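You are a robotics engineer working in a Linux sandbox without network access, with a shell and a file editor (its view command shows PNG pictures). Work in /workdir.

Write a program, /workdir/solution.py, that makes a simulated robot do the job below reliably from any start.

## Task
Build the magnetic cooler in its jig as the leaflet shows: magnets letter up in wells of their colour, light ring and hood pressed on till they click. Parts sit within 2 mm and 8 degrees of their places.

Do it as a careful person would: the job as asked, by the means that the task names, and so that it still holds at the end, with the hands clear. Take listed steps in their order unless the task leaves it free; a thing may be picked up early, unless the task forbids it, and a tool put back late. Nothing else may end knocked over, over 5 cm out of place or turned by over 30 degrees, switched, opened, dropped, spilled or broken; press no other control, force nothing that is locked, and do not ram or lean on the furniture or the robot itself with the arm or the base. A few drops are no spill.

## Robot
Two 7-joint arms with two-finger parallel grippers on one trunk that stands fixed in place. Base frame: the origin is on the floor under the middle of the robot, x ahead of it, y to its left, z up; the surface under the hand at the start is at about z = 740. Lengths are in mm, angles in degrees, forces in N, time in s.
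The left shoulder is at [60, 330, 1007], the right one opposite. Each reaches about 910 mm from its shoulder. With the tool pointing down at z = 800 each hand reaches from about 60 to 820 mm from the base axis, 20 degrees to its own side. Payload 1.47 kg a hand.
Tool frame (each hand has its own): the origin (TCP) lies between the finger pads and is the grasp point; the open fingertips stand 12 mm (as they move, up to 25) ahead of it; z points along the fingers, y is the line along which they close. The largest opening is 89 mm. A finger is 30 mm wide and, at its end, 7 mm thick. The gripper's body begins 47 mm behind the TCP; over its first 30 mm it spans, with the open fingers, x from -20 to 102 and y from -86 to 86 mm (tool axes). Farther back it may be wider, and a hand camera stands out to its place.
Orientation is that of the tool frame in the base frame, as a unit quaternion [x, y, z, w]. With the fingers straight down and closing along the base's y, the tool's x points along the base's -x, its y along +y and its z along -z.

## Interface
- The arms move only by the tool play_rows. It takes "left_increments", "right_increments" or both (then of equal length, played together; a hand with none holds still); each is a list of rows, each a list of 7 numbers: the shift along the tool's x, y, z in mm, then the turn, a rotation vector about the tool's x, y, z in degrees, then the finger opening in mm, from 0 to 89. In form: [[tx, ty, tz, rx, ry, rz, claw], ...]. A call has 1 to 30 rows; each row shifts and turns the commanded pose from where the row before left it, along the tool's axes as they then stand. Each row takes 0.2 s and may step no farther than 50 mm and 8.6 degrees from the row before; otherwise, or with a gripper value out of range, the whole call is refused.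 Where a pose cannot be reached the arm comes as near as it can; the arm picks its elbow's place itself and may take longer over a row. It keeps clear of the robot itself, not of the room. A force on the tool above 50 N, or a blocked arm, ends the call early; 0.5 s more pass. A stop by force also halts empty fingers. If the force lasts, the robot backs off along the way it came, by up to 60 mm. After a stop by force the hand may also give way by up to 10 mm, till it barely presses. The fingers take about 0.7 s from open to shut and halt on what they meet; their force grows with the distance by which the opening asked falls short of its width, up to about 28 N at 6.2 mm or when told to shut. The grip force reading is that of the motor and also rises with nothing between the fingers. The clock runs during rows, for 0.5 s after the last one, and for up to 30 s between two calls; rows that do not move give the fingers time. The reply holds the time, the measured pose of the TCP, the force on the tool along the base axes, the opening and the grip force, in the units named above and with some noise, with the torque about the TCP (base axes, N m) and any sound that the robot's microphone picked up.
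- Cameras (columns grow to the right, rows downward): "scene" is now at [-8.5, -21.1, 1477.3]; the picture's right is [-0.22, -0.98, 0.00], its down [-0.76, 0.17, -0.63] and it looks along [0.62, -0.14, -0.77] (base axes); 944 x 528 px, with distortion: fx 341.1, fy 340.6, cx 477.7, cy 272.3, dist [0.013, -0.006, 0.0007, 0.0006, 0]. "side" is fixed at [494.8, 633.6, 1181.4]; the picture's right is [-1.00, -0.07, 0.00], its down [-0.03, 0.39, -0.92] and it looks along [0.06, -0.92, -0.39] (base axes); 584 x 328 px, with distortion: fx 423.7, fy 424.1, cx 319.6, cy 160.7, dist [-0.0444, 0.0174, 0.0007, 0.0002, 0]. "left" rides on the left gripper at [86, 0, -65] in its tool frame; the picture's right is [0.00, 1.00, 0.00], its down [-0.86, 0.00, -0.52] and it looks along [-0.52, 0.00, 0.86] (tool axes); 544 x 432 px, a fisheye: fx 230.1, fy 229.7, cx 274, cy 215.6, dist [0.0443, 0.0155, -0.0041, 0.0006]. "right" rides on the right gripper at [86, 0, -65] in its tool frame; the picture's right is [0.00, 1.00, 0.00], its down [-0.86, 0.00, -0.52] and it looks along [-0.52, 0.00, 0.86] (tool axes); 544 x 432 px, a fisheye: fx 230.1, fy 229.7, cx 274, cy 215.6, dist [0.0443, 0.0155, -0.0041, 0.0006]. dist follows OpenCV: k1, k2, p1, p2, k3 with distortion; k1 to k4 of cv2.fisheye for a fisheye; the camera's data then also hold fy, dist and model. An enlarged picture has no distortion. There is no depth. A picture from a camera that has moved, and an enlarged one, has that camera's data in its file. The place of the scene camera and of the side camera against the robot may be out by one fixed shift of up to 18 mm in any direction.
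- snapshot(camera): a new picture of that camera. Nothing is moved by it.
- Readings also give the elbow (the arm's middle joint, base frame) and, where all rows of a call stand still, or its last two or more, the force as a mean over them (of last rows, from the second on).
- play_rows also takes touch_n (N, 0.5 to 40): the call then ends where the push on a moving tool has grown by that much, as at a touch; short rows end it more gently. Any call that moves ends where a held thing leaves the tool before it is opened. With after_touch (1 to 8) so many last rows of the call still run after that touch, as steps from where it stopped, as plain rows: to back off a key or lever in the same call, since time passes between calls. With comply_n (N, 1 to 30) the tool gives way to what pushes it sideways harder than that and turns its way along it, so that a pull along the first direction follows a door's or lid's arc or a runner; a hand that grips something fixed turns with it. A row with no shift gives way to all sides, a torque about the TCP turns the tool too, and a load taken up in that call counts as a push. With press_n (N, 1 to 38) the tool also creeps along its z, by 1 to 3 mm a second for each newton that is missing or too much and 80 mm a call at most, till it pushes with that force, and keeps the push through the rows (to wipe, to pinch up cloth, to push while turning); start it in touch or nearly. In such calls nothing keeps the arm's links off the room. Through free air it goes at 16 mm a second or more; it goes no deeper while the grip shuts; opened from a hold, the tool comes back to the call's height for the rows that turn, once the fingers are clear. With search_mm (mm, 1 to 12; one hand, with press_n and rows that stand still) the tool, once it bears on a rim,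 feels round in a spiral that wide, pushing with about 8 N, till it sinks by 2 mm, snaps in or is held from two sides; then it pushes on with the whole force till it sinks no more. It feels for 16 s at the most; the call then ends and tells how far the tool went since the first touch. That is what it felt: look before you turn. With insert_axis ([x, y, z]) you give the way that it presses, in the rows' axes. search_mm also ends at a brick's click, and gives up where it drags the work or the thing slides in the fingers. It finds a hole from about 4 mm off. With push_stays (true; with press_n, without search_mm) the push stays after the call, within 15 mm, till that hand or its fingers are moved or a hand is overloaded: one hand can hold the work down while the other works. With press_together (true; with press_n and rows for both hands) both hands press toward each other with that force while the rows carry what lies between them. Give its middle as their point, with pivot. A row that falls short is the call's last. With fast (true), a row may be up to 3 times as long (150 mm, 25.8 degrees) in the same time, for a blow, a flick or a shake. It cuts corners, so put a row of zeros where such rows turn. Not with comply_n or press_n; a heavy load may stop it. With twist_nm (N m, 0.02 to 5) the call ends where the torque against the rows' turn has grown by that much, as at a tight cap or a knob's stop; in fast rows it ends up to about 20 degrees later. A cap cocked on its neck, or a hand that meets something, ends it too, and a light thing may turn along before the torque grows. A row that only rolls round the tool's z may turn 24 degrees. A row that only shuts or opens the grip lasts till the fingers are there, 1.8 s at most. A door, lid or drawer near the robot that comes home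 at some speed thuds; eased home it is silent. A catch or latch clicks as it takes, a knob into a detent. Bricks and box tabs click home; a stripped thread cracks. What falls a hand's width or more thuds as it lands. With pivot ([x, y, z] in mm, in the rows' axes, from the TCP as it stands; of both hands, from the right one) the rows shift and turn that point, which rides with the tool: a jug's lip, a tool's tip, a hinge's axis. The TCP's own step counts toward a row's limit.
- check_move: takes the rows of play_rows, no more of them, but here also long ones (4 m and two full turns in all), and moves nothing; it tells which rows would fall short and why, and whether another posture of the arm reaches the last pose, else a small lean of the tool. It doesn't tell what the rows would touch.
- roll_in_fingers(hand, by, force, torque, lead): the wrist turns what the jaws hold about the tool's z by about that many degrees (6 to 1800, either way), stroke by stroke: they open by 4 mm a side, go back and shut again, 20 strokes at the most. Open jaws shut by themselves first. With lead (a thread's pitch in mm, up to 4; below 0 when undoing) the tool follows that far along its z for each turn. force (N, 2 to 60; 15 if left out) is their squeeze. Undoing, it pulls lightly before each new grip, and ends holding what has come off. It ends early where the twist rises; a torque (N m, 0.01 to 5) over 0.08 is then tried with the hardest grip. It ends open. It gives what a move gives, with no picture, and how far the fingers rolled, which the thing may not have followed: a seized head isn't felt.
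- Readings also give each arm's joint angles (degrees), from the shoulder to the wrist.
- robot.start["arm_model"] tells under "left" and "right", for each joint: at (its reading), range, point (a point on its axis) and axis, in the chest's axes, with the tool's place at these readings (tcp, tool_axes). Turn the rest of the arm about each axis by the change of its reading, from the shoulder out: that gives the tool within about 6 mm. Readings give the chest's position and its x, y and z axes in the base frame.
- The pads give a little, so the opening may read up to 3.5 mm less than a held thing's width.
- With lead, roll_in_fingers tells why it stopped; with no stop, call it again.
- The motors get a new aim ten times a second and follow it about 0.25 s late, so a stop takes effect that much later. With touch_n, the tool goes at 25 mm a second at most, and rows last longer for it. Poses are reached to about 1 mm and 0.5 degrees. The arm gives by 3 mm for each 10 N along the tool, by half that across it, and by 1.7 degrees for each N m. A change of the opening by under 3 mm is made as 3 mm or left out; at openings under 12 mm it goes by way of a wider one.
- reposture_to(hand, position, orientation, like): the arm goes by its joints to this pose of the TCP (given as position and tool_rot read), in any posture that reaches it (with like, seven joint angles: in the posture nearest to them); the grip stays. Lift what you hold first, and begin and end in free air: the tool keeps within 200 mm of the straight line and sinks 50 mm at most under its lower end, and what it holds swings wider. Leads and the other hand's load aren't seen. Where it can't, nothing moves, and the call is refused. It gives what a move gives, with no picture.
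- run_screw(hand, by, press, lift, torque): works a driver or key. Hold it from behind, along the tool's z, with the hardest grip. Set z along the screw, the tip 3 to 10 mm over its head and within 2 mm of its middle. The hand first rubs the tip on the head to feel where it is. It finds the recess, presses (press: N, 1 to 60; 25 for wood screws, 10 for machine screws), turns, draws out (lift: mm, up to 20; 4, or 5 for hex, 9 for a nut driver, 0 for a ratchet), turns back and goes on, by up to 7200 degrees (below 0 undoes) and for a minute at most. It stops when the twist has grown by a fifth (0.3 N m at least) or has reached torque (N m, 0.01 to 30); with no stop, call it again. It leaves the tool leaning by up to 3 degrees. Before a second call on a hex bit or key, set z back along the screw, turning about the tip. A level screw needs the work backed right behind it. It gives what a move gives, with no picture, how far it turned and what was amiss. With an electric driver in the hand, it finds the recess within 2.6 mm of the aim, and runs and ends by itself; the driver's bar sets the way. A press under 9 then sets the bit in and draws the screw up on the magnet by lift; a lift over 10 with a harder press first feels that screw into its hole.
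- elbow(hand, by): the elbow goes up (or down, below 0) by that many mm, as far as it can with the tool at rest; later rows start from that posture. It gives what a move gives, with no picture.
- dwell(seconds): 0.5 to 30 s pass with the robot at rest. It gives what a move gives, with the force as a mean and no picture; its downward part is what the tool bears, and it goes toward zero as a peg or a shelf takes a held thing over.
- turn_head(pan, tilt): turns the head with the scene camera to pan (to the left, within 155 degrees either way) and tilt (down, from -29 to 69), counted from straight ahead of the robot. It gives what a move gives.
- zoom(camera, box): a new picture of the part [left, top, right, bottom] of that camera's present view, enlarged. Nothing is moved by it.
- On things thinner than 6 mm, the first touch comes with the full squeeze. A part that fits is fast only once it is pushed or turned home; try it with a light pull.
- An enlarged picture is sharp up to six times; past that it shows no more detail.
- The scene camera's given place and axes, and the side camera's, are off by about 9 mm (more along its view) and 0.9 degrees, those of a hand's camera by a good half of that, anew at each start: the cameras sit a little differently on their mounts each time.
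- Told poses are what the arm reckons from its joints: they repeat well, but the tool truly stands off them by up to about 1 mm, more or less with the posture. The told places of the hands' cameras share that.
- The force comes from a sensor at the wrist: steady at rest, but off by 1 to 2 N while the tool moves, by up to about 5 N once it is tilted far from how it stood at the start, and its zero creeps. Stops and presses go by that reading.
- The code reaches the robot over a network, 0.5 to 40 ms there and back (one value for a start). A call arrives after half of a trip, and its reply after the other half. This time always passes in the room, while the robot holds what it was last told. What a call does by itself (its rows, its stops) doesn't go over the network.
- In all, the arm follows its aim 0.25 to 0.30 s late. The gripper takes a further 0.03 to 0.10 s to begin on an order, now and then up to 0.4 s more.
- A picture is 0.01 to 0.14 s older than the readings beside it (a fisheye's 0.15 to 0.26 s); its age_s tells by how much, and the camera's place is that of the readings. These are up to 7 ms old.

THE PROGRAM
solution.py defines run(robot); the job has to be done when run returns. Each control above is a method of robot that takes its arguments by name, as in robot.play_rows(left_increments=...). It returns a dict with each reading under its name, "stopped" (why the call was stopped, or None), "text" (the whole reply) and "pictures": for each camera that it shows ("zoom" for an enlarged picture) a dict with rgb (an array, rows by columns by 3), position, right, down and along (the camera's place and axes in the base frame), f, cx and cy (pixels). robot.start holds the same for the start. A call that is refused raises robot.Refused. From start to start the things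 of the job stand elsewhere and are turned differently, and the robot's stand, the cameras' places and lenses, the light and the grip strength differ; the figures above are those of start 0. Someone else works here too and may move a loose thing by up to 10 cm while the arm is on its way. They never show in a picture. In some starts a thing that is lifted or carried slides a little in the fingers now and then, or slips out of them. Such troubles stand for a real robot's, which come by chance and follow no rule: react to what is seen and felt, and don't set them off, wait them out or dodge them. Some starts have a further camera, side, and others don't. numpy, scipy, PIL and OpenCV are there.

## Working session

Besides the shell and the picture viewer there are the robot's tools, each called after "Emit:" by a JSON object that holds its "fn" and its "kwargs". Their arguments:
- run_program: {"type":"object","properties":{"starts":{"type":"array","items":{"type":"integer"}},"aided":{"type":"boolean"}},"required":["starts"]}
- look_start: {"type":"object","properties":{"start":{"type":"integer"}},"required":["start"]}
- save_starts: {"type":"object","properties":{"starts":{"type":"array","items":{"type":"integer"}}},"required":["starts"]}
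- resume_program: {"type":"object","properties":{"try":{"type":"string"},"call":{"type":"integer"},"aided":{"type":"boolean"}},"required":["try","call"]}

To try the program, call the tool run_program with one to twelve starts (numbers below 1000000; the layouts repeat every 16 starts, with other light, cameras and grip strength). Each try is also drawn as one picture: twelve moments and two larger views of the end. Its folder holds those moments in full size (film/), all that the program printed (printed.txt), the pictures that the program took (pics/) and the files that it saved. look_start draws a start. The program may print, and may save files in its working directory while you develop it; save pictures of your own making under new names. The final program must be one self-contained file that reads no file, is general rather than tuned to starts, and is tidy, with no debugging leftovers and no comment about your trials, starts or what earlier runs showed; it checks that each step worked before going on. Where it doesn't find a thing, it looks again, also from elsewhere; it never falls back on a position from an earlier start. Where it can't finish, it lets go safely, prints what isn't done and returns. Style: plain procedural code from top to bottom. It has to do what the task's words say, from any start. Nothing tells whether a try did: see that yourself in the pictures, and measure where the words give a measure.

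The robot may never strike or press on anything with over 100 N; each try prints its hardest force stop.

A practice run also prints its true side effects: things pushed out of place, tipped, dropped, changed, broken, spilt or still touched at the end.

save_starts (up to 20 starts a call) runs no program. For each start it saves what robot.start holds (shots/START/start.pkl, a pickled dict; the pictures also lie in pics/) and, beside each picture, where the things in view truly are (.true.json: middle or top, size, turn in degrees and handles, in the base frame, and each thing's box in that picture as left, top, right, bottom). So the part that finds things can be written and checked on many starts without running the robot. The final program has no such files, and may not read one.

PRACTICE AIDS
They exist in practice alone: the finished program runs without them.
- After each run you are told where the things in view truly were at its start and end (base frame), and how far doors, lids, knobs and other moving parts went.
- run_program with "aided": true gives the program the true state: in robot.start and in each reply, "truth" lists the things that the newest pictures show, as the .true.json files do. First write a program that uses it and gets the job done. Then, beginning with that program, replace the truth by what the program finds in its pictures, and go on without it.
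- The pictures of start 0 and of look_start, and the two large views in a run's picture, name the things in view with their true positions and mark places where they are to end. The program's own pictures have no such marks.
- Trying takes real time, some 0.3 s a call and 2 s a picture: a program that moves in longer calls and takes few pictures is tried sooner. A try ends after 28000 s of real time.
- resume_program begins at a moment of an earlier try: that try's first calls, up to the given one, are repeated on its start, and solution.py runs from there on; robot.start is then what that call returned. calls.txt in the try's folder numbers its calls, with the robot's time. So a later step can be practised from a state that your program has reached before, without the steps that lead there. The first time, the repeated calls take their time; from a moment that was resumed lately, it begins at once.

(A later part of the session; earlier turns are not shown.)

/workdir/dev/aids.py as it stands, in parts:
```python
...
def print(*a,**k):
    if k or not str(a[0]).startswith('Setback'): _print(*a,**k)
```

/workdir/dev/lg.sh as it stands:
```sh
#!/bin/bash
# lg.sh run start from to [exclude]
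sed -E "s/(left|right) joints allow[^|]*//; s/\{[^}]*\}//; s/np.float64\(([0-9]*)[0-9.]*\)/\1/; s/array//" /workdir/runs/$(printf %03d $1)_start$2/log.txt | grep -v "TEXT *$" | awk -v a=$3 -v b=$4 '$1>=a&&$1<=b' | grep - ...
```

```bash
cd /workdir && bash dev/lg.sh 36 64 470 760 "free \|mount \| cal " ; echo; bash dev/lg.sh 36 158 100 150; awk '$2>615 && $2<650' runs/036_start64/calls.txt; awk '$2>112 && $2<124' runs/036_start158/calls.txt
```

```text
 474.2 inspect right blue magnet [90.99 0.25 0.26 0.61] [567.34 134.03 745.74] 90.99 
 474.2 colour 0.62
 485.2 marked 61.6 1.19
 485.2 plan_moving 250.2 [12. 0. 26.62] 12 2 -10 (46, ([9.01, -0.05, 0. ])) 90.0
 502.7 pick right blue magnet 0.76 [-0.1 -1.18 -0.01 -0. 0. 0.02] [12. 0. 26.62] (46, ([9.01, -0.05, 0. ]))
 505.0 TROUBLE the fingers didn't get round the blue magnet
 519.4 inspect right blue magnet [91.3 0.71] [567.13 133.97 744.21] 91.3 
 519.4 colour 0.62
 523.5 marked 61.97 1.14
 523.5 plan_moving 269.31 [12. 0. 26.62] 12 2 -10 (46, ([8.7 , -0.02, 0. ])) 90.0
 541.4 pick right blue magnet 0.89 [0.34 0.45 0.01 0.02 -0. 0. ] [12. 0. 26.62] (47, ([8.7 , -0.02, 0. ]))
 544.6 steady [-0.09 -0.51 0.16] [0. -0.4 -0.2]
 545.5 steady [-0.09 -0.51 0.06] [-0.1 -0.2 -0.2]
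 546.5 steady [-0.09 -0.51 0.06] [0. -0.3 -0.3]
 547.4 steady [-0.09 -0.51 0.06] [0.1 -0.3 -0.2]
 548.4 steady [0.21 0.59 -0.44] [0.3 -0.3 -0.2]
 549.3 steady [0.31 0.59 -0.24] [-0.1 -0.2 0. ]
 550.9 closed 0.0 21.3 [0. -1. 4.8]
 550.9 TROUBLE the blue magnet isn't in the fingers
 553.1 TEXT stopped in row 4 (right hand): the held thing left the tool; the commanded pose is now the measured one
 573.4 inspect left blue magnet [90. 0.74] [569.41 134.93 744.76] 90.0 
 573.4 colour 0.61
 573.4 marked 63.52 1.75
 573.4 plan_moving 203.89 [12. -0. 21.62] 12 2 -10 (110, ([10. , -0.01, 0. ])) 90.0
 590.2 pick left blue magnet 0.87 [0.19 0.16 0. 0.01 -0. 0.05] [12. -0. 21.62] (110, ([10. , -0.01, 0. ]))
 593.6 steady [0.5 1.05 0.44] [-0.6 -0.5 -0.8]
 594.6 steady [-0.4 0.45 0.64] [-0.3 -0.4 -0.9]
 595.5 steady [-0. -0.45 -0.26] [-0.4 -0.3 -1.1]
 596.5 steady [-0.4 0.65 -0.36] [-0.3 -0.5 -0.8]
 598.1 closed 12.1 16.9 [-0.2 -0.4 -0.8]
 616.1 inspect left blue magnet [89.77 0.79] [553.83 -107.98 756.74] 89.77 
 616.1 colour 0.6
 616.1 marked 65.53 0.09
 616.1 plan_moving 55.17 [-12. 0. 20.62] 12 4 65 (314, ([0.23, 0.01, -0. ])) 25.0
 621.5 pick left blue magnet 0.84 [-0.25 0.51 -0.01 -0.04 -0. -0.03] [-12. 0. 20.62] (314, ([0.18, 0.02, -0. ]))
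 623.8 TROUBLE the fingers didn't get round the blue magnet
 638.5 inspect right blue magnet [89.98 0.8 ] [553.85 -108.26 756.96] 89.98 
 638.5 colour 0.59
 638.5 marked 56.49 1.51
 638.5 plan_moving 52.34 [-12. 0. 20.62] 12 4 65 (248, ([0.02, 0. , -0. ])) 25.0
 640.7 pick right blue magnet 0.83 [-0.37 0.23 -0.01 -0.02 -0. -0.01] [-12. 0. 20.62] (248, ([0.04, 0. , -0. ]))
 643.1 TROUBLE the fingers didn't get round the blue magnet
 655.7 inspect left blue magnet [90.07 0.77] [553.82 -107.71 757.01] 90.07 
 655.7 colour 0.53
 664.4 marked 44.63 1.93
 664.4 plan_moving 52.82 [-12. 0. 21.62] 12 4 65 (314, ([-0.07, -0. , 0. ])) 25.0
 666.6 pick left blue magnet 0.81 [-0.04 0.68 -0.02 -0.03 -0. 0.06] [-12. 0. 21.62] (314, ([-0.05, 0.01, 0. ]))
 668.9 TROUBLE the fingers didn't get round the blue magnet
 683.7 inspect right blue magnet [89.78 0.78] [553.84 -108.46 756.7 ] 89.78 
 683.7 colour 0.58
 683.7 marked 59.31 1.53
 683.7 plan_moving 52.72 [-12. 0. 20.62] 12 4 65 (248, ([0.22, 0.01, -0. ])) 25.0
 686.1 pick right blue magnet 0.85 [-0.04 0.06 -0.01 -0.03 -0. 0.04] [-12. 0. 20.62] (248, ([0.2 , 0.05, -0. ]))
 688.4 TROUBLE the fingers didn't get round the blue magnet
 697.2 inspect right blue magnet [89.92 0.75] [553.85 -107.95 756.62] 89.92 
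 697.2 colour 0.59
 700.7 marked 45.5 1.65
 700.7 plan_moving 52.55 [-12. 0. 19.62] 12 4 65 (248, ([0.08, 0.01, -0. ])) 25.0
 702.3 pick right blue magnet 0.87 [0.01 -0.44 0. -0.01 -0. -0.02] [-12. 0. 19.62] (248, ([0.09, -0.02, 0. ]))
 706.1 steady [-0.5 0.51 -0.13] [1.4 -0.7 1.3]
 707.1 steady [-0.5 0.51 -0.13] [1.2 -2.3 2.7]
 708.8 closed 12.1 16.9 [0.1 -0.2 0.5]
 730.6 inspect right blue magnet [0.31 0.87 0.87] [553.28 -108.48 755.49] 0.0 
 730.6 colour 0.41
 730.6 marked 34.59 0.89
 732.5 pick right blue magnet 0.83 [-0.01 0.01 0.01 -0.01 0.01 -0. ] [12.5 0. 24.92] (336, ([0.02, 0. , -0. ]))
 735.7 steady [0.3 -0.28 0.42] [0.1 -0.3 0.2]
 736.7 steady [0.3 -0.28 0.22] [0.3 -0.1 0.1]
 737.6 steady [-0.2 0.42 -0.98] [-0.1 -0.3 0.4]
 738.8 closed 12.1 18.6 [-0.1 -0.3 0.4]
 747.1 held 0.66 [-0.27 -0.71 -0.06 -0. 0.23 -0. ] 12.1
 747.1 assembly 0.52 [-0.77 -0.3 0.04 0.05]
 751.9 steady [0.1 -0.23 0.6 ] [0.1 -0.3 0.1]
 753.0 bear [650.68 -195.05 798.49] [-0.2 0.2 0.4] 12.1
 754.2 bear [650.68 -195.05 797.19] [0.1 0. 0.1] 12.1
 755.4 bear [650.68 -195.15 796.19] [-0.1 0.1 0.3] 12.1
 756.5 bear [650.78 -195.15 795.29] [0.4 0. 0.5] 12.1
 757.6 bear [650.88 -195.45 794.89] [0. -0.4 2.2] 12.1
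 758.6 bear [650.58 -195.35 793.09] [0.5 0.1 0.2] 12.1
 759.7 bear [650.68 -195.35 792.19] [0.3 0. 0.5] 12.1

 106.5 inspect right red magnet [0.14 0.89 0.89] [359. 32.43 756.79] 0.0 
 106.5 colour 0.54
 106.5 marked 31.93 0.38
 108.7 pick right red magnet 0.86 [-0.08 -0.12 -0.01 -0. 0. 0. ] [-0. 0. 24.92] (279, ([-0.01, 0.02, 0. ]))
 115.3 closed 11.9 19.4 [0.3 0.5 -0.1]
 121.6 TROUBLE the right hand met something on its way down
 139.3 inspect right red magnet [0.17 0.81 0.81] [395.24 -3.99 757.02] 0.0 
 139.3 colour 0.83
 139.3 marked 32.9 2.11
 141.5 pick right red magnet 0.76 [0.11 0.15 0. 0. 0. -0. ] [-0. 0. 24.92] (195, ([0.01, 0.02, -0. ]))
 148.8 closed 11.9 19.9 [0.3 0.7 0.3]
387 616.1 s play_rows
388 616.3 s zoom
389 617.0 s check_move
390 617.0 s check_move
391 621.5 s play_rows
392 621.8 s zoom
393 623.8 s play_rows
394 624.8 s play_rows
395 626.3 s play_rows
396 627.4 s dwell
397 628.4 s play_rows
398 634.5 s play_rows
399 636.9 s play_rows
400 637.2 s zoom
401 638.5 s play_rows
402 638.8 s zoom
403 639.4 s check_move
404 639.4 s check_move
405 640.7 s play_rows
406 641.0 s zoom
407 643.1 s play_rows
408 644.1 s play_rows
409 645.6 s play_rows
410 646.6 s dwell
411 647.6 s play_rows
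73 112.8 s play_rows
74 113.7 s play_rows
75 115.3 s play_rows
76 116.3 s dwell
77 117.7 s play_rows
78 120.4 s play_rows
79 121.6 s play_rows
80 122.6 s play_rows
81 122.6 s check_move
82 123.6 s play_rows
```

```bash
cd /workdir && cat > solution.py <<'F'
import cv2
def run(robot):
    print(robot.start["text"][:1500])
    r=robot.dwell(seconds=1)
    print({k:r[k] for k in r if 'force' in k or 'position' in k or 'opening' in k})
    for h in ("left","right"):
        robot.snapshot(camera=h)
    raise SystemExit
F
```

```text
(no output)
```

Emit:
{"fn": "resume_program", "kwargs": {"try": "036_start64", "call": 393}}

```text
start 64: the program ran to its end; ended at 625 s after 3 calls; force stops 0; side effects: cool ring is still touched; picture: runs/037_start64/film.png
truly, at the start (base frame, mm): disc magnet middle [718.0, 15.0, 757.0], turned 57.0 degrees; disc magnet middle [571.0, -189.0, 757.0], turned -19.0 degrees; disc magnet middle [663.0, -263.0, 757.0], turned -176.0 degrees; disc magnet middle [568.0, 135.0, 746.0], turned 0.0 degrees; disc magnet middle [682.0, 45.0, 757.0], turned 138.0 degrees; disc magnet middle [526.0, -149.0, 757.0], turned -109.0 degrees; copper block middle [647.0, 138.0, 752.0], turned 143.0 degrees; cooling tile middle [655.0, -50.0, 762.0], turned -90.0 degrees; heat sink middle [680.0, -476.0, 762.0], turned -9.0 degrees; ring fan middle [722.0, -168.0, 756.0], turned 161.0 degrees; light ring middle [466.0, -120.0, 758.0], turned -14.0 degrees; grille hood middle [412.0, -288.0, 763.0], turned 150.0 degrees; cooler pallet middle [585.0, -180.0, 752.0], turned -90.0 degrees; cooler shell middle [625.0, -180.0, 764.0], turned -90.0 degrees; green-sealed box middle [698.0, 285.0, 807.0], turned -90.0 degrees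; red-sealed box middle [756.0, 283.0, 807.0], turned -90.0 degrees
truly, at the end (base frame, mm): disc magnet middle [607.0, -171.0, 769.0], turned 14.0 degrees; disc magnet middle [608.0, -190.0, 769.0], turned -3.0 degrees; disc magnet middle [625.0, -199.0, 769.0], turned -175.0 degrees; disc magnet middle [555.0, -107.0, 758.0], turned 4.0 degrees; disc magnet middle [640.0, -170.0, 769.0], turned 170.0 degrees; disc magnet middle [624.0, -161.0, 769.0], turned 117.0 degrees; copper block middle [647.0, 139.0, 752.0], turned 143.0 degrees; cooling tile middle [655.0, -50.0, 762.0], turned -90.0 degrees; heat sink middle [680.0, -476.0, 762.0], turned -9.0 degrees; ring fan middle [722.0, -168.0, 756.0], turned 161.0 degrees; light ring middle [509.0, -76.0, 758.0], turned -18.0 degrees; grille hood middle [412.0, -288.0, 763.0], turned 150.0 degrees; cooler pallet middle [585.0, -180.0, 752.0], turned -90.0 degrees; cooler shell middle [624.0, -180.0, 764.0], turned -89.0 degrees; cooler leaflet middle [890.0, -140.0, 873.0], turned -97.0 degrees; green-sealed box middle [698.0, 285.0, 807.0], turned -90.0 degrees
truly, parts that move: export carton back bottom flap turns from 90 (shut) to 0 (open) degrees: 0 at the start, 0 to 0 on the way, 0 at the end; export carton right bottom flap turns from 90 (shut) to 0 (open) degrees: -0 at the start, -0 to -0 on the way, -0 at the end
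time: 623.8
left_position: [553.5, -95.8, 784.7]
left_tool_rot: [0.685, 0.728, -0.002, -0.001]
left_force: [-0.3, -0.2, -0.1]
left_ft_torque: [0.02, -0.05, 0.0]
left_opening: 19.6
left_grip_force: 0.1
left_joint angles: [46.0, 47.8, -7.4, 77.7, 6.9, 55.0, 130.5]
left_elbow: [240.0, 154.0, 1165.1]
right_position: [461.8, -459.5, 1018.1]
right_tool_rot: [0.808, 0.589, 0.001, 0.0]
right_force: [0.0, -0.1, 0.1]
right_ft_torque: [0.02, -0.02, 0.0]
right_opening: 4.1
right_grip_force: 0.1
right_joint angles: [3.3, -11.3, -19.5, 119.9, -3.9, 70.9, -86.7]
right_elbow: [51.9, -348.0, 1303.9]
left joints allow a turn about the tool's z of: [330.0, -60.0]
chest position: [-0.0, -0.1, 1007.2]
chest axes: [[1.0, 0.0, 0.0], [0.0, 1.0, 0.0], [0.0, 0.0, 1.0]]
head pan, tilt: [25.1, 50.0]
stopped in row 7 (left hand): the force on the tool changed by as much as was asked; the commanded pose now lies on the row's line, as far along as the tool got
{'left_position': [553.5, -95.8, 784.8], 'left_force': [-0.6, -0.1, -0.2], 'left_mean force': [-0.5, -0.18, -0.2], 'left_opening': 19.6, 'left_grip_force': 0.1, 'right_position': [461.8, -459.5, 1018.1], 'right_force': [0.1, -0.3, 0.0], 'right_mean force': [0.01, -0.3, -0.01], 'right_opening': 4.1, 'right_grip_force': 0.0, 'chest position': [-0.0, -0.1, 1007.2]}
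```

Emit:
{"fn": "resume_program", "kwargs": {"try": "036_start158", "call": 79}}

```text
start 158: the program ran to its end; ended at 123 s after 3 calls; force stops 0; side effects: cool magnet is still touched; picture: runs/038_start158/film.png
truly, at the start (base frame, mm): disc magnet middle [298.0, 78.0, 745.0], turned -127.0 degrees; disc magnet middle [613.0, 130.0, 757.0], turned -79.0 degrees; disc magnet middle [340.0, 155.0, 757.0], turned 62.0 degrees; disc magnet middle [382.0, -156.0, 757.0], turned 144.0 degrees; disc magnet middle [359.0, 32.0, 757.0], turned -61.0 degrees; disc magnet middle [370.0, 223.0, 757.0], turned 62.0 degrees; copper block middle [438.0, -60.0, 758.0], turned 164.0 degrees; cooling tile middle [555.0, 50.0, 762.0], turned -90.0 degrees; heat sink middle [599.0, -325.0, 762.0], turned -145.0 degrees; ring fan middle [328.0, -268.0, 756.0], turned -32.0 degrees; light ring middle [501.0, -388.0, 758.0], turned 54.0 degrees; grille hood middle [591.0, -170.0, 766.0], turned -127.0 degrees; cooler shell middle [525.0, -80.0, 764.0], turned -90.0 degrees; cooler pallet middle [485.0, -80.0, 752.0], turned -90.0 degrees; green-sealed box middle [598.0, 385.0, 807.0], turned -90.0 degrees; red-sealed box middle [656.0, 383.0, 807.0], turned -90.0 degrees
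truly, at the end (base frame, mm): disc magnet middle [298.0, 78.0, 745.0], turned -127.0 degrees; disc magnet middle [613.0, 130.0, 757.0], turned -79.0 degrees; disc magnet middle [340.0, 155.0, 757.0], turned 62.0 degrees; disc magnet middle [382.0, -156.0, 757.0], turned 144.0 degrees; disc magnet middle [561.0, -159.0, 785.0], turned -90.0 degrees; disc magnet middle [370.0, 223.0, 757.0], turned 62.0 degrees; copper block middle [438.0, -60.0, 758.0], turned 164.0 degrees; cooling tile middle [555.0, 50.0, 762.0], turned -90.0 degrees; heat sink middle [599.0, -325.0, 762.0], turned -145.0 degrees; ring fan middle [328.0, -268.0, 756.0], turned -32.0 degrees; light ring middle [501.0, -388.0, 758.0], turned 54.0 degrees; grille hood middle [591.0, -170.0, 766.0], turned -127.0 degrees; cooler shell middle [525.0, -80.0, 764.0], turned -90.0 degrees; cooler pallet middle [485.0, -80.0, 752.0], turned -90.0 degrees; cooler leaflet middle [808.0, -176.0, 873.0], turned -101.0 degrees; green-sealed box middle [598.0, 385.0, 807.0], turned -90.0 degrees
truly, parts that move: export carton right bottom flap turns from 90 (shut) to 0 (open) degrees: -0 at the start, -0 to -0 on the way, -0 at the end
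time: 121.6
left_position: [459.8, 460.0, 1016.7]
left_tool_rot: [0.81, -0.587, 0.001, -0.003]
left_force: [-0.1, 0.1, -0.2]
left_ft_torque: [-0.02, -0.02, 0.01]
left_opening: 13.6
left_grip_force: 0.0
left_joint angles: [-1.7, -11.6, -14.9, 120.7, -3.3, 70.3, -87.1]
left_elbow: [50.1, 343.0, 1303.9]
right_position: [561.6, -158.7, 810.1]
right_tool_rot: [0.498, 0.867, 0.001, -0.002]
right_force: [0.8, 0.9, 0.5]
right_ft_torque: [-0.11, 0.08, 0.01]
right_opening: 11.9
right_grip_force: 18.7
right_joint angles: [14.3, 23.4, 4.7, 113.7, -2.3, 43.0, -99.9]
right_elbow: [218.0, -284.9, 1255.0]
right joints allow a turn about the tool's z of: [310.0, -110.0]
chest position: [0.2, -0.2, 1007.0]
chest axes: [[1.0, 0.0, 0.0], [0.0, 1.0, 0.0], [0.0, 0.0, 1.0]]
head pan, tilt: [0.0, 50.0]
stopped in row 3 (right hand): the force on the tool changed by as much as was asked; the commanded pose now lies on the row's line, as far along as the tool got
{'left_position': [459.8, 460.1, 1016.7], 'left_force': [-0.2, 0.1, -0.1], 'left_mean force': [-0.14, 0.06, -0.15], 'left_opening': 13.6, 'left_grip_force': 0.0, 'right_position': [561.5, -158.7, 810.1], 'right_force': [0.5, 0.6, 0.1], 'right_mean force': [0.65, 0.87, 0.37], 'right_opening': 11.9, 'right_grip_force': 19.0, 'chest position': [0.2, -0.2, 1007.0]}
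```

```bash
cd /workdir && bash dev/lg.sh 36 64 1100 1150 "free \|mount \| cal " ; cat src/f_finding.py
```

```text
1102.9 inspect right light ring [0.27 0.69 0.69] [624.38 -180.08 769.23] 0.0 
1102.9 assembly 0.45 [0.12 0.89 -0.64 -0.07]
1102.9 AT SEAT light ring [0.11 -0.09 1.79 0.04 -0.04 1.02] 0
1108.8 steady [0.42 0.08 0.12] [0.3 -0.5 0.4]
1109.8 steady [0.42 0.08 0.02] [0.3 -0.7 0.4]
1112.2 bear [625.58 -179.95 793.79] [-1.4 -0.4 3.3] 55.9
1113.6 bear [625.58 -179.95 793.69] [-1.4 -0.5 5.9] 55.9
1115.0 bear [625.58 -179.95 793.69] [-1.7 -0.5 8.6] 55.9
1116.3 bear [625.68 -179.95 793.59] [-3.4 -0.9 11.8] 55.9
1117.8 bear [625.68 -180.05 793.49] [-3.5 -0.9 14.4] 55.9
1119.4 bear [625.68 -180.15 793.49] [-3.1 -0.7 17.1] 55.9
1121.0 bear [625.58 -180.05 793.39] [-2.4 -1.1 19.3] 55.9
1122.5 bear [625.58 -180.05 793.19] [-4.3 -0.9 22.7] 55.9
1124.0 bear [625.38 -179.95 792.99] [-3.6 -1.2 25. ] 55.9
1125.6 bear [625.38 -180.05 792.79] [-4.5 -0.7 27.7] 55.9
1126.8 TEXT heard: snap | stopped in row 4 (right hand): the force on the tool passed its limit at 50 N (the readings are from after the stop); the commanded pose is now the measured one
1126.8 TROUBLE the right arm was stopped (stopped in row 4 (right hand): the force on the tool passed its limit at 50 N (the readings are from after the stop); the commanded pose is now the 
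1135.5 inspect right light ring [0.26 0.69 0.7 ] [625.21 -180.75 768.44] 0.0 
1135.5 assembly 0.45 [1.08 0.22 -0.22 -0.37]
1135.5 AT SEAT light ring [-0.03 -0.09 0.58 0.04 -0.04 2.23] 1
1142.5 inspect right heat sink [0.24 0.25 0.69 0.68 0.68] [679.52 -476.86 760.84] 0.0 
1146.0 pick right heat sink 0.74 [-0.32 0.18 -0.01 -0.01 0. -0. ] [-0. 0. 16.04] (298, ([-0. , 0.02, 0. ]))
1150.0 steady [-0.78 0.37 0.49] [0.3 -0.4 0.1]


# ---------------------------------------------------------------- finding things

def top_view(pictures, frame, xs, ys):
    """The pictures laid onto the xy plane of a frame, and the place of each pixel in that frame."""
    places = np.stack(np.broadcast_arrays(xs[:, None], ys, 0.0), -1)
    view = np.zeros(places.shape, np.float32)
    nearest = np.full(places.shape[:2], np.inf)
    for picture in pictures:
        pixels = project(picture, to_world(frame, places))
        size = np.array(picture["rgb"].shape[1::-1]) - 1
        outward = np.abs(pixels / size - 0.5).max(-1)
        view[outward < nearest] = sample(picture["rgb"], pixels.clip(0, size))[outward < nearest]
        nearest = np.minimum(nearest, outward)
    return view, places


def tinge(rgb, hue):
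    """How strong a hue is in each pixel. Red lies at 0, blue at 120, green at 210 and yellow at 280."""
    level = np.log(rgb + 10)
    red, blue = level[..., 0] - level[..., 1], level[..., 2] - level[..., 1]
    cos, sin = heading(hue)[:2].tolist()
    return red * cos + blue * sin - np.abs(blue * cos - red * sin)


def disc(diameter):
    return cv2.getStructuringElement(cv2.MORPH_ELLIPSE, (int(diameter) | 1,) * 2)


def opened(image, diameter):
    """The image without what is bright and narrower than the diameter."""
    return cv2.morphologyEx(image, cv2.MORPH_OPEN, disc(diameter))


def wide_views():
    """Pictures of the whole work place, one after another: from the head, and then from each hand held high."""
    lens = cell["lens"]["scene"]
    middle, size = np.array([lens["cx"], lens["cy"]]), np.array(np.shape(lens["rgb"])[1::-1])
    corners = np.clip(middle + lens["f"] * np.array([[-0.9, -0.6], [0.9, 0.5]]), 0, size).astype(int)
    for pan in (0, -25, 25):
        cell["robot"].turn_head(pan=pan, tilt=50)
        time.sleep(PICTURE_AGE)
        yield picture_of(cell["robot"].zoom(camera="scene", box=corners.ravel().tolist())["pictures"]["zoom"])
    for hand, side in (("right", -1), ("left", 1)):
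        reposture(hand, put_at(DOWN, cell["shoulder"][hand] + [370, -side * 230, 80]))
        picture = photograph(hand, np.r_[measured(hand)[:2, 3] + [170, 0], TABLE_LEVEL], 620)
        reposture(hand, rest_pose(hand))
        yield picture


def find_pallet():
    """Finds the green pallet, and tells the picture that shows it."""
    for picture in wide_views():
        guesses = []
        for yaw in range(-44, 45, 4):
            frame = shift(z=TABLE_LEVEL + PALLET_THICKNESS) @ turn(yaw * Z)
            view, places = top_view([picture], frame, np.arange(0, 1100, 5), np.arange(-900, 900, 5))
            green = np.log(view + 10) @ [-1, 2, -1]
            contrast = cv2.blur(green, (125, 65)) - cv2.blur(green, (135, 75))
            guesses.append((contrast.max(), frame @ shift(*places.reshape(-1, 3)[contrast.argmax()])))
        contrast, pose = max(guesses, key=lambda guess: guess[0])
        note('pallet', contrast, pose[:3, 3], bearing(pose[:3, 0]))  #dev
        if contrast > 0.035:
            cell["pallet"], _ = refine(PALLET, [picture], pose, LEVEL, blur=8)
            return picture
    raise Trouble("the pallet can't be found")


def find_leaflet(picture):
    """The room that the leaflet takes, in the pallet's frame: it leans back from a line behind the pallet."""
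    frame = cell["pallet"] @ shift(z=-PALLET_THICKNESS)
    view, places = top_view([picture], frame, np.arange(176, 420, 2), np.arange(-400, 400, 2))
    light = view.min(-1).astype(np.uint8)
    white = opened(cv2.threshold(light, 0, 1, cv2.THRESH_OTSU)[1], 5) > 0
    feet = places[white.argmax(0), np.arange(white.shape[1])][white.any(0)]
    lines = []
    for yaw in range(-25, 26):
        local = to_local(turn(yaw * Z), feet)
        lines += [(local[np.abs(local[:, 0] - depth) < 3], yaw) for depth in local[::10, 0]]
    line, yaw = max(lines, key=lambda entry: len(entry[0]), default=([], 0))
    if len(line) < 60:
        line, yaw = np.array([[190, 0, 0]]), 0
    # It may go on behind something else at either end, up to its whole width.
    first, last = np.percentile(line[:, 1], [3, 97])
    sheet = box((0, 200), (min(first - 15, last - 420), max(last + 15, first + 420)), (0, 330))
    return moved([sheet], turn(yaw * Z) @ shift(line[:, 0].mean() - 8, 0, -PALLET_THICKNESS) @ turn(33 * Y))[0]


def roundness(field, inner, outer):
    """How far the edges between two radii run round each pixel, on the worse half of the way round."""
    offsets = np.add.outer(1j * np.arange(-outer, outer + 1), np.arange(-outer, outer + 1))
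    ring, scores = (np.abs(offsets) >= inner) & (np.abs(offsets) <= outer), []
    for sector in range(8):
        band = ring & (np.angle(offsets, deg=True) % 360 // 45 == sector)
        kernel = band * np.exp(2j * np.angle(offsets)) / band.sum()
        scores.append(cv2.filter2D(field.real, -1, kernel.real) + cv2.filter2D(field.imag, -1, kernel.imag))
    return np.sort(scores, 0)[:4].mean(0)


def likeness(view):
    """How much each square millimetre of a top view, of twice that fineness, looks like the middle of each part."""
    def soft(image, blur):
        return cv2.GaussianBlur(image, (0, 0), blur)

    def blob(image, least, most):
        image = opened(cv2.morphologyEx(image, cv2.MORPH_CLOSE, disc(5)), least)
        return soft(image - opened(image, most), least / 3)

    colour = {name: tinge(soft(view, 2)[::2, ::2], model["hue"]).clip(0, 0.5)
              for name, model in PARTS.items() if "hue" in model}
    # Where copper glares it looks yellow or white.
    warm = np.maximum(colour["copper block"], colour["ring fan"])
    field = edge_field(edges_in(np.log(view + 10) * 100), 0.5)
    rim, grille, fins = (roundness(*band)[::2, ::2] for band in ((field, 48, 64), (field, 22, 46), (-field, 14, 34)))
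    white = blob(opened(np.log(soft(view, 0.8).min(-1) + 10), 19)[::2, ::2], 11, 25)
    return {"ring fan": blob(colour["ring fan"], 24, 61),
            "grille hood": grille,
            "light ring": rim,
            "heat sink": fins,
            "red magnet": blob(colour["red magnet"], 7, 25),
            "blue magnet": blob(colour["blue magnet"], 7, 25),
            "copper block": blob(warm, 13, 35) + white * (0.1 + 2 * soft(warm, 8)),
            "cooling tile": white}


def overview(wander):
    """Pictures of each half of the pallet, taken from high above by the hand on that side."""
    views = {}
    for hand, side in sorted(zip(HANDS, (1, -1)), key=lambda pair: pair[0] != cell["working"]):
        point = to_world(cell["pallet"], [0, side * 215, 0] + cell["dice"].uniform(-wander, wander, 3) * (X + Y))
        travel(hand, view_pose(hand, point, (side * 90 - bearing(point - cell["shoulder"][hand])) % 360, 0, 275), WIDE)
        views[hand] = [photograph(hand, to_world(cell["pallet"], np.array([x, side * y, 0])), 76)
                       for x in (-140, 0, 140) for y in (45, 175, 320)]
    return views


def survey(views):
    """Notes where the loose parts are."""
    for hand, picture in [(hand, picture) for hand in HANDS for picture in views[hand]]:
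        picture.update(pose=picture["tool"] @ cell["mount"][hand], slopes=None)
    frame, halves = cell["pallet"] @ shift(z=8), []
    for hand, side in zip(HANDS, (1, -1)):
        view, places = top_view(views[hand], frame, np.arange(-230, 230, 0.5), side * 170 + np.arange(-230, 230, 0.5))
        places = places[::2, ::2]
        weight = (side * places[..., 1] > -12) * np.clip(2 - gap(PALLET["solids"], places) / 30, 0.3, 1)
        weight *= gap([NEXT_WORK_PLACE, cell["leaflet"]], places - PALLET_THICKNESS * Z) > 8
        places = to_world(frame, places)
        halves.append((likeness(view), weight, places, views[hand][0]["pose"][:3, 3]))
    cell["parts"] = [part for part in cell["parts"] if part["fitted"]]
    taken = []
    for name in halves[0][0]:
        model = PARTS[name]
        for _ in range(model.get("count", 1) - len(parts_named(name))):
            peaks = []
            for scores, weight, places, eye in halves:
                score = scores[name] * weight * (1 - 0.7 * (off_centre(places) < 45 + model["width"] / 2))
                for point, width in taken + [(part["pose"][:3, 3], model["width"]) for part in parts_named(name)]:
                    score *= 1 - 0.9 * (length((places - point)[..., :2]) < (width + model["width"]) / 2 + 5)
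                for point in cell["misses"][name]:
                    score *= 1 - 0.5 * (length((places - point)[..., :2]) < model["width"] / 2 + 12)
                peaks.append((score.max(), places.reshape(-1, 3)[score.argmax()], eye))
            _, point, eye = max(peaks, key=lambda peak: peak[0])
            taken.append((point, model["width"]))
            beside = gap(PALLET["solids"], to_local(frame, point)) > 2
            foot = cell["pallet"][2, 3] - beside * PALLET_THICKNESS + (off_centre(point) < 50) * JIG_HEIGHT
            point = eye + (point - eye) * (eye[2] - foot - model["height"]) / (eye[2] - point[2])
            cell["parts"].append(dict(name=name, model=model, pose=shift(*point - model["height"] / 2 * Z),
                                      fitted=False, presses=0))
            found(name, _, point, halves, taken)  #dev
```

```bash
cd /workdir && cat src/g_inspect.py src/b_parts.py
```

```text
# ---------------------------------------------------------------- close looks

def solve_mount(hand, sightings, level_doubt):
    """Sets the camera's mount and the shell's pose so that all sightings of the shell agree."""
    shell = cell["shell"]

    def misfit(numbers):
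        mount = NOMINAL_MOUNT @ nudged(np.eye(4), numbers)
        errors = [difference(tool @ mount @ seen, nudged(shell, numbers[6:])) / 0.3 for tool, seen in sightings]
        return np.r_[np.ravel(errors), numbers / [5, 5, 8, 0.5, 0.5, 0.5, 30, 30, level_doubt, 0.05, 0.05, 10]]

    result = least_squares(misfit, np.zeros(12), loss="soft_l1", f_scale=2)
    cell["mount"][hand] = NOMINAL_MOUNT @ nudged(np.eye(4), result.x)
    cell["shell"] = nudged(shell, result.x[6:])
    note('mount', hand, result.x, np.abs(result.fun).max())  #dev


def feel_jig(hand):
    """The level of the jig's top, felt with the fingertips."""
    middle = cell["shell"][:3, 3]
    away = bearing(middle - cell["shoulder"][hand])
    points = hand_points(14)
    poses = [tool_pose(hand, middle - 47 * heading(away), attitude(hand, rest_pose(hand))[0], lean * heading(away - 90))
             for lean in range(0, 40, 2)]
    pose = next((pose for pose in poses if within_reach(hand, shift(z=60) @ pose)), None)
    if pose is None:
        raise Trouble(f"the {hand} hand doesn't reach the jig")
    pose = shift(*pose[:3, 3] - to_world(pose, tip_reach(14) * Z)) @ pose
    travel(hand, shift(z=24) @ pose, 14)
    for depth, step in ((20, 2.0), (5, 0.5)):
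        if not go(hand, shift(z=-depth) @ pose, step=step, touch=2.5):
            raise Trouble("the jig isn't where it was seen")
        level, pose = lowest(measured(hand), points), cell["aim"][hand]
        note('touch', hand, level)  #dev
        go(hand, shift(z=2.5) @ pose)
    return level


def read_wells(picture, shell):
    """Notes how much more red than blue each well looks."""
    rims = np.array([circle_edge(7.1, 4, well, 1.0)[:, :3] for well in WELLS])
    colours = sample(picture["rgb"], project(picture, to_world(shell, rims)))
    red, blue = (tinge(colours, PARTS[name]["hue"]) for name in ("red magnet", "blue magnet"))
    cell["redness"] += np.median(red - blue, 1)


def calibrate(hand):
    """Finds how the hand's camera sits, from views round the shell and a touch on the jig. Tells the shell's place."""
    sightings = []
    for spin, back, height in ((320, 80, 120), (320, 0, 70), (230, 0, 65), (140, 0, 65), (140, 70, 80), (230, 70, 110)):
        shell = cell["shell"]
        spin = spin if hand == "right" else 360 - spin
        picture = look_at(hand, shell[:3, 3], 36 if sightings else 55, spin, back, height)
        shifts = lattice(10, 1, (-4, 0, 4)) if len(sightings) > 2 else lattice(24, 1, range(-16, 17, 4))
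        pose, seen = best_fit(SHELL, [picture], [shell], shifts, (5, 5, 5, 1, 1, 5), tries=3)
        note('cal', hand, seen)  #dev
        if seen > 0.35:
            sightings.append((picture["tool"], inverse(picture["pose"]) @ pose))
            solve_mount(hand, sightings, 1)
            read_wells(picture, pose)
    if len(sightings) < 4:
        raise Trouble("the shell isn't where it was seen")
    cell["shell"] = put_at(cell["shell"], [*cell["shell"][:2, 3], feel_jig(hand)])
    solve_mount(hand, sightings, 0.03)
    cell["pallet"] = put_at(cell["pallet"], cell["shell"][:3, 3]) @ shift(*-SHELL_PLACE[:3, 3])
    return cell["shell"][:3, 3]


def sight_assembly(pictures):
    """Notes where the assembly stands, as it has play in the jig. Tells how much too high the pictures put it."""
    pieces = [(piece["model"], inverse(cell["shell"]) @ piece["pose"]) for piece in assembly()]
    whole = dict(SHELL, solids=[solid for model, pose in pieces for solid in moved(model["solids"], pose)],
                 points=np.concatenate([to_world(pose, model["points"]) for model, pose in pieces]),
                 tangents=np.concatenate([model["tangents"] @ pose[:3, :3].T for model, pose in pieces]))
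    loose = [solid for part in cell["parts"] if not part["fitted"] and part is not cell["held"]
             for solid in moved(part["model"]["solids"], part["pose"])]
    centred = put_at(cell["shell"], middle_of_jig())
    fits = [refine(whole, pictures, pose, (1.5, 1.5, 0.5, 0.001, 0.001, 2), loose, 0.4)
            for pose in promising(whole, pictures, [centred], lattice(2.5, 0.5, (-0.8, 0, 0.8)), loose, 3)]
    pose, seen = max(fits, key=lambda fit: fit[1])
    change = difference(pose, centred)
    note('  assembly', seen, change[[0, 1, 2, 5]])  #dev
    peek(pictures[-1:], whole, pose, loose, 'assembly')  #dev
    if seen < 0.28 or length(change[:2]) > 2.8 or abs(change[2]) > 2:
        return 0.0
    cell["shell"] = shift(z=-change[2]) @ pose
    for piece, (_, place) in zip(assembly(), pieces):
        piece["pose"] = cell["shell"] @ place
    return change[2]


def resting_poses(model, point, tilts):
    """The ways in which a part may rest at the pallet's level with those tilts."""
    poses, looks = [], model["looks"]
    for tilt in tilts:
        ways = np.linspace(0, 360, max(1, round(36 * np.sin(np.radians(tilt)))), endpoint=False)
        spins = [0]
        if looks and (tilt % 180 == 0 or looks < 90):
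            spins = np.linspace(0, looks, max(3, looks // 10), endpoint=False)
        elif looks:
            spins = (-10, 0, 10)
        for way, spin in itertools.product(ways, spins):
            pose = turn(way * Z) @ turn(tilt * X) @ turn(spin * Z)
            poses.append(put_at(pose, [*point[:2], cell["pallet"][2, 3] - lowest(pose, model["points"])]))
    return poses


def facing(pose, picture):
    """The angle under which a picture shows a part's top."""
    return angle_between(pose[:3, 2], picture["pose"][:3, 3] - pose[:3, 3])


def top_is_marked(model, pose, picture, others):
    """Whether the face taken for the top shows a letter or the walls of a pocket; None if it is hidden."""
    frame, ticks = pose @ shift(z=model["height"] / 2), np.arange(-model["marks"], model["marks"], 0.2)
    view, places = top_view([picture], frame, ticks, ticks)
    points = to_world(frame, places[::4, ::4].reshape(-1, 3))
    covered = hidden([*others, *picture["fingers"]], points, picture["pose"][:3, 3]).mean()
    if facing(pose, picture) > 66 or covered > 0.03:
        return None
    # Rows and columns are averaged to quiet the grain; the second difference passes over smooth glare.
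    profiles = np.array([np.log(view + 10).mean(axis) for axis in (0, 1)])
    sharpest = length(profiles[:, 8:] - 2 * profiles[:, 4:-4] + profiles[:, :-8]).max()
    note('marked', facing(pose, picture), sharpest)  #dev
    return sharpest > 0.2


def right_way_up(hand, part, pose, pictures):
    """A magnet and the block have the same outline either way up; the marks on their top tell."""
    model, others = part["model"], surroundings(part)
    both = [pose, pose @ turn(180 * X)]
    for side in [*both, None]:
        for picture, guess in itertools.product(pictures[::-1], (0, 1)):
            marked = top_is_marked(model, both[guess], picture, others)
            if marked is not None:
                return both[guess if marked else 1 - guess]
        if side is not None:
            spin = (bearing(-side[:3, 2]) - bearing(pose[:3, 3] - cell["shoulder"][hand])) % 360
            pictures.append(look_at(hand, pose[:3, 3], 20, spin, -30, 55))
    raise Trouble(f"can't see which way up the {part['name']} lies")


def has_its_colour(model, pose, pictures):
    if "hue" not in model:
        return True
    points = to_world(pose, 0.8 * model["points"])
    colours = [sample(picture["rgb"], project(picture, points)[None]) for picture in pictures]
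    note('colour', np.percentile(tinge(np.array(colours), model["hue"]), 75))  #dev
    return np.percentile(tinge(np.array(colours), model["hue"]), 75) > 0.08


def locate(part, pictures, reach):
    """The part's pose in close pictures, looked for that far round its noted place, and the share that was seen."""
    model, point, others = part["model"], part["pose"][:3, 3], surroundings(part)
    nearby = lattice(3, 0.75, np.arange(-3, 4))
    fits = [best_fit(model, pictures, [part["pose"]], nearby, FREE, others, 2)]
    levels = [-PALLET_THICKNESS, 0, POST_HEIGHT]
    if off_centre(point) < 50:
        levels = [0, *np.arange(JIG_HEIGHT, top_of_assembly() - cell["pallet"][2, 3] + 1.5, 1.3 * model["step"])]
    for tilts in ([0], range(10, 91, 10) if model["width"] < 20 else range(8, 50, 8)):
        if max(seen for _, seen in fits) < 0.85 * model["shows"]:
            fits.append(best_fit(model, pictures, resting_poses(model, point, tilts),
                                 lattice(reach, model["step"], levels), FREE, others, 3 + len(tilts)))
    pose, seen = max(fits, key=lambda fit: fit[1])
    o = [tilt_of(pose), *[f[1] for f in fits]]  #dev
    # A slight tilt is believed only if it fits clearly better than none.
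    if tilt_of(pose) < 10:
        upright = nudged(pose, np.r_[0, 0, 0, swing(pose[:3, 2], Z)])
        level = best_fit(model, pictures, [upright], nearby / 2, UPRIGHT, others, 3)
        o += [level[1]]  #dev
        if level[1] > seen - 0.025:
            pose, seen = level
    # Spokes and fins count for little in an outline, so the turn is searched for by itself too.
    if 0 < model["looks"] < 90:
        turned = [pose @ turn(yaw * Z) for yaw in range(0, model["looks"], 2)]
        fits = [(pose, seen), best_fit(model, pictures, turned, lattice(0, 1), UPRIGHT, others, 2)]
        pose, seen = max(fits, key=lambda fit: fit[1])
        o += [seen]  #dev
    cell['o'] = np.array(o)  #dev
    return pose, seen


def inspect(hand, part, luck):
    """Measures a part's pose from two close views. Tells the pictures if it is there."""
    model, point, others = part["model"], part["pose"][:3, 3], surroundings(part)
    reach, pictures = 8 + model["width"] / 3, []
    middle, radius = point, model["width"] / 2 + reach + 3
    if off_centre(point) < 27:
        middle, radius = np.r_[cell["shell"][:2, 3], point[2]], 38
    spin = attitude(hand, cell["aim"][hand])[0] + luck * cell["dice"].uniform(-70, 70)
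    for back, height in ((86, 70), (0, 60)):
        pictures.append(look_at(hand, middle, radius, spin, back, height))
        spin = attitude(hand, cell["aim"][hand])[0]
    pose, seen = locate(part, pictures, reach)
    note('inspect', hand, part['name'], cell['o'], pose[:3, 3], tilt_of(pose), truth(pose))  #dev
    peek(pictures, model, pose, others, part['name'])  #dev
    enough = 0.45 if off_centre(pose[:3, 3]) < 27 else 0.72 - 0.07 * luck
    if seen < enough * model["shows"] or not has_its_colour(model, pose, pictures):
        return None
    if "marks" in model:
        righted = right_way_up(hand, part, pose, pictures)
        if righted is not pose:
            pose, _ = refine(model, pictures, righted, FREE, others)
    part["pose"] = pose
    return pictures


def check_fitted(pictures):
    """Takes back the parts that no longer sit right; a finger that brushes one can leave it wedged aslant."""
    for part in cell["parts"]:
        model, seat, others = part["model"], part["pose"], surroundings(part)
        if part["fitted"]:
            leaning = [nudged(seat, np.r_[0.6 * heading(way - 90) + 1.2 * Z, 14 * heading(way)])
                       for way in range(0, 360, 45)]
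            pose, seen = refine(model, pictures, seat, FREE, others, 0.4)
            if seen < 0.8 * model["shows"]:
                pose, seen = best_fit(model, pictures, [seat, *leaning], lattice(0.7, 0.7), FREE, others, 3)
            note('  fitted', part['name'], seen, difference(pose, seat)[:3], tilt_of(pose))  #dev
            if tilt_of(pose) > 6 or seen < 0.35 * model["shows"]:
                part.update(fitted=False, presses=0)


# ---------------------------------------------------------------- the parts

TABLE_LEVEL = 740.0
PALLET_THICKNESS = 12.0
JIG_HEIGHT = 12.0
POST_HEIGHT = 8.0
WELLS = np.array([19 * heading(angle) for angle in range(0, 360, 60)])

# From the middle of the pallet's top, x away from the robot.
PALLET = body([box((-160, 160), (-310, 310), (-PALLET_THICKNESS, -0.1)),
               box((-158, 158), (-308, 308), (-1, 0))], 0, 8.0)
BENCH = [*PALLET["solids"], box((-900, 900), (-900, 900), (-99, -PALLET_THICKNESS))]
NEXT_WORK_PLACE = box((-220, 500), (368, 900), (-PALLET_THICKNESS, 125))
SHELL_PLACE = shift(40, 0, JIG_HEIGHT) @ turn(-90 * Z)
# The low rings and the post on the pallet, on which nothing is to be put down.
MAGNET_SEATS = [box((-100, -10), (130, 260), (0, 1)), tube(0, 6, 0, POST_HEIGHT, (70, 130))]

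# The shell in its jig, from the shell's floor.
SHELL = body(
    [tube(0, 50, -JIG_HEIGHT, 0, seen=False), *fence(9.3, 10.8, 4, 0, 4),
     *[tube(6.3, 7.6, 0, 3.5, well) for well in WELLS], *[tube(6.8, 7.6, 3.5, 4, well) for well in WELLS]], 0, 1.5,
    circles=[(29.95, 0),
             *[(*circle, well) for well in WELLS for circle in ((7.62, 4), (6.3, 3.5), (7.62, 0), (6.3, 0))]],
    step=1.0)

# The parts, in the leaflet's order. Each is told by its solids and edges, and by these facts.
# To find it:
#   step     the step of the search in pictures
#   shows    the share of its outline that a good picture shows
#   hue      its colour; see tinge()
#   looks    the turn after which it looks the same, 0 for any turn
#   marks    where only marks tell its top from its foot, how far they reach from the middle
# To hold it:
#   width    between the fingers
#   band     the middle of what the fingers bear on, above its foot
#   holds    the ways to hold it for fitting: its offset along the tool's x, and the fingertips' level above its foot
# To fit it:
#   seat     the level of its foot above the shell's floor
#   rim      how much higher it stands if it misses its seat
#   caught   the height below which its seat has it
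#   drops    how far it has yet to go when the fingers meet its neighbours
#   feels    how far to feel round for its seat
#   keyed    the turn after which it fits again
#   pressed  the fingertips' opening and level as they press it till it clicks
MAGNET = body(
    [tube(0, 6, 0.7, 9.65), tube(0, 5.3, 0, 10, seen=False)], 10, 0.7,
    circles=[(5.65, 10), (6, 9.65), (6, 0.7), (5.3, 0)],
    step=1.0, shows=0.8, looks=0, marks=3.4, width=12, band=5, holds=[(0, 4.9), (12.5, 4.9), (-12.5, 4.9)],
    seat=0, rim=4, caught=2, feels=[0.8])
PARTS = {
    "red magnet": dict(MAGNET, hue=0, count=3),
    "blue magnet": dict(MAGNET, hue=120, count=3),
    "copper block": body(
        [square(9, 0.3, 10), *[dict(wall, seen=False) for wall in fence(8.05, 9, 9, 9.9, 11.5)]], 11.5, 1.0,
        squares=[(9, 9.8), (9, 11.5), (8.05, 11.5), (7.75, 10)],
        step=1.2, shows=0.66, hue=312, looks=90, marks=7.9, width=18, band=5.75, holds=[(0, 7.6)],
        seat=0, rim=4, caught=3.05, drops=2.4, feels=[1.0, 1.6]),
    "cooling tile": body(
        [square(7.5, 0.35, 3.9)], 4, 0.8,
        step=1.0, shows=0.85, looks=90, width=15, band=2, holds=[(0, 0.6)],
        seat=10, rim=1.5, caught=1.15, drops=0.9, feels=[0.8]),
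    "light ring": body(
        [tube(26.85, 30, 1, 8), tube(27.7, 30, 0, 1), tube(25.9, 28.1, 8, 11.2), tube(25.9, 27.25, 11.2, 12)], 12, 2.5,
        circles=[(25.9, 12), (27.25, 12), (28.1, 11.2), (28.1, 8), (30.05, 8), (30.05, 0), (26.85, 1), (25.9, 8)],
        step=1.6, shows=0.63, looks=0, width=60, band=4, holds=[(0, 2.2)],
        seat=-0.5, rim=4.5, caught=2.9, feels=[1.5], pressed=(56, 8)),
    "heat sink": body(
        [tube(0, 22, 2.5, 4.4), tube(0, 7, 4.4, 13.2, seen=False), tube(0, 2, 13.2, 20), *fence(7.8, 11, 11, 0, 2.5),
         *[box((7, 22), (-0.5, 0.5), (4.4, 12.5), yaw) for yaw in range(0, 360, 15)]], 21, 3.0,
        circles=[(22.05, 2.65), (21.9, 4.4), (6.75, 13.45), (2.02, 20), (1, 21)],
        step=1.6, shows=0.68, looks=15, width=44, band=7.5, holds=[(0, 3.0)],
        seat=11.5, rim=2.5, caught=0.8, feels=[0.9, 1.5], keyed=90),
    "ring fan": body(
        [tube(20.6, 22, 0, 8), tube(2.25, 9, 0, 8, seen=False), tube(9, 20.6, 1, 7, seen=False)], 8, 1.5,
        circles=[(22, 8), (22, 0), (20.6, 8), (9, 8), (2.25, 8)],
        step=1.6, shows=0.9, hue=283, looks=0, width=44, band=4, holds=[(0, 1.5)],
        seat=25, rim=7.5, caught=3, feels=[1.2, 2.2]),
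    "grille hood": body(
        [tube(26.4, 30, 0, 28), tube(0, 6.8, 26, 28), *[tube(r, r + 1.95, 26, 28) for r in (10.5, 15.5, 20.5)],
         *[box((6.8, 26.4), (-1, 1), (26, 28), yaw) for yaw in range(0, 360, 60)]], 28, 3.0,
        circles=[(30, 0)] + [(r, 28) for r in (6.8, 10.5, 12.45, 15.5, 17.45, 20.5, 22.45, 26.4, 30)],
        step=1.6, shows=0.76, looks=60, width=60, band=14, holds=[(0, 9.0)],
        seat=8.7, rim=4, caught=2.7, feels=[1.5], pressed=(18, 28)),
}
```

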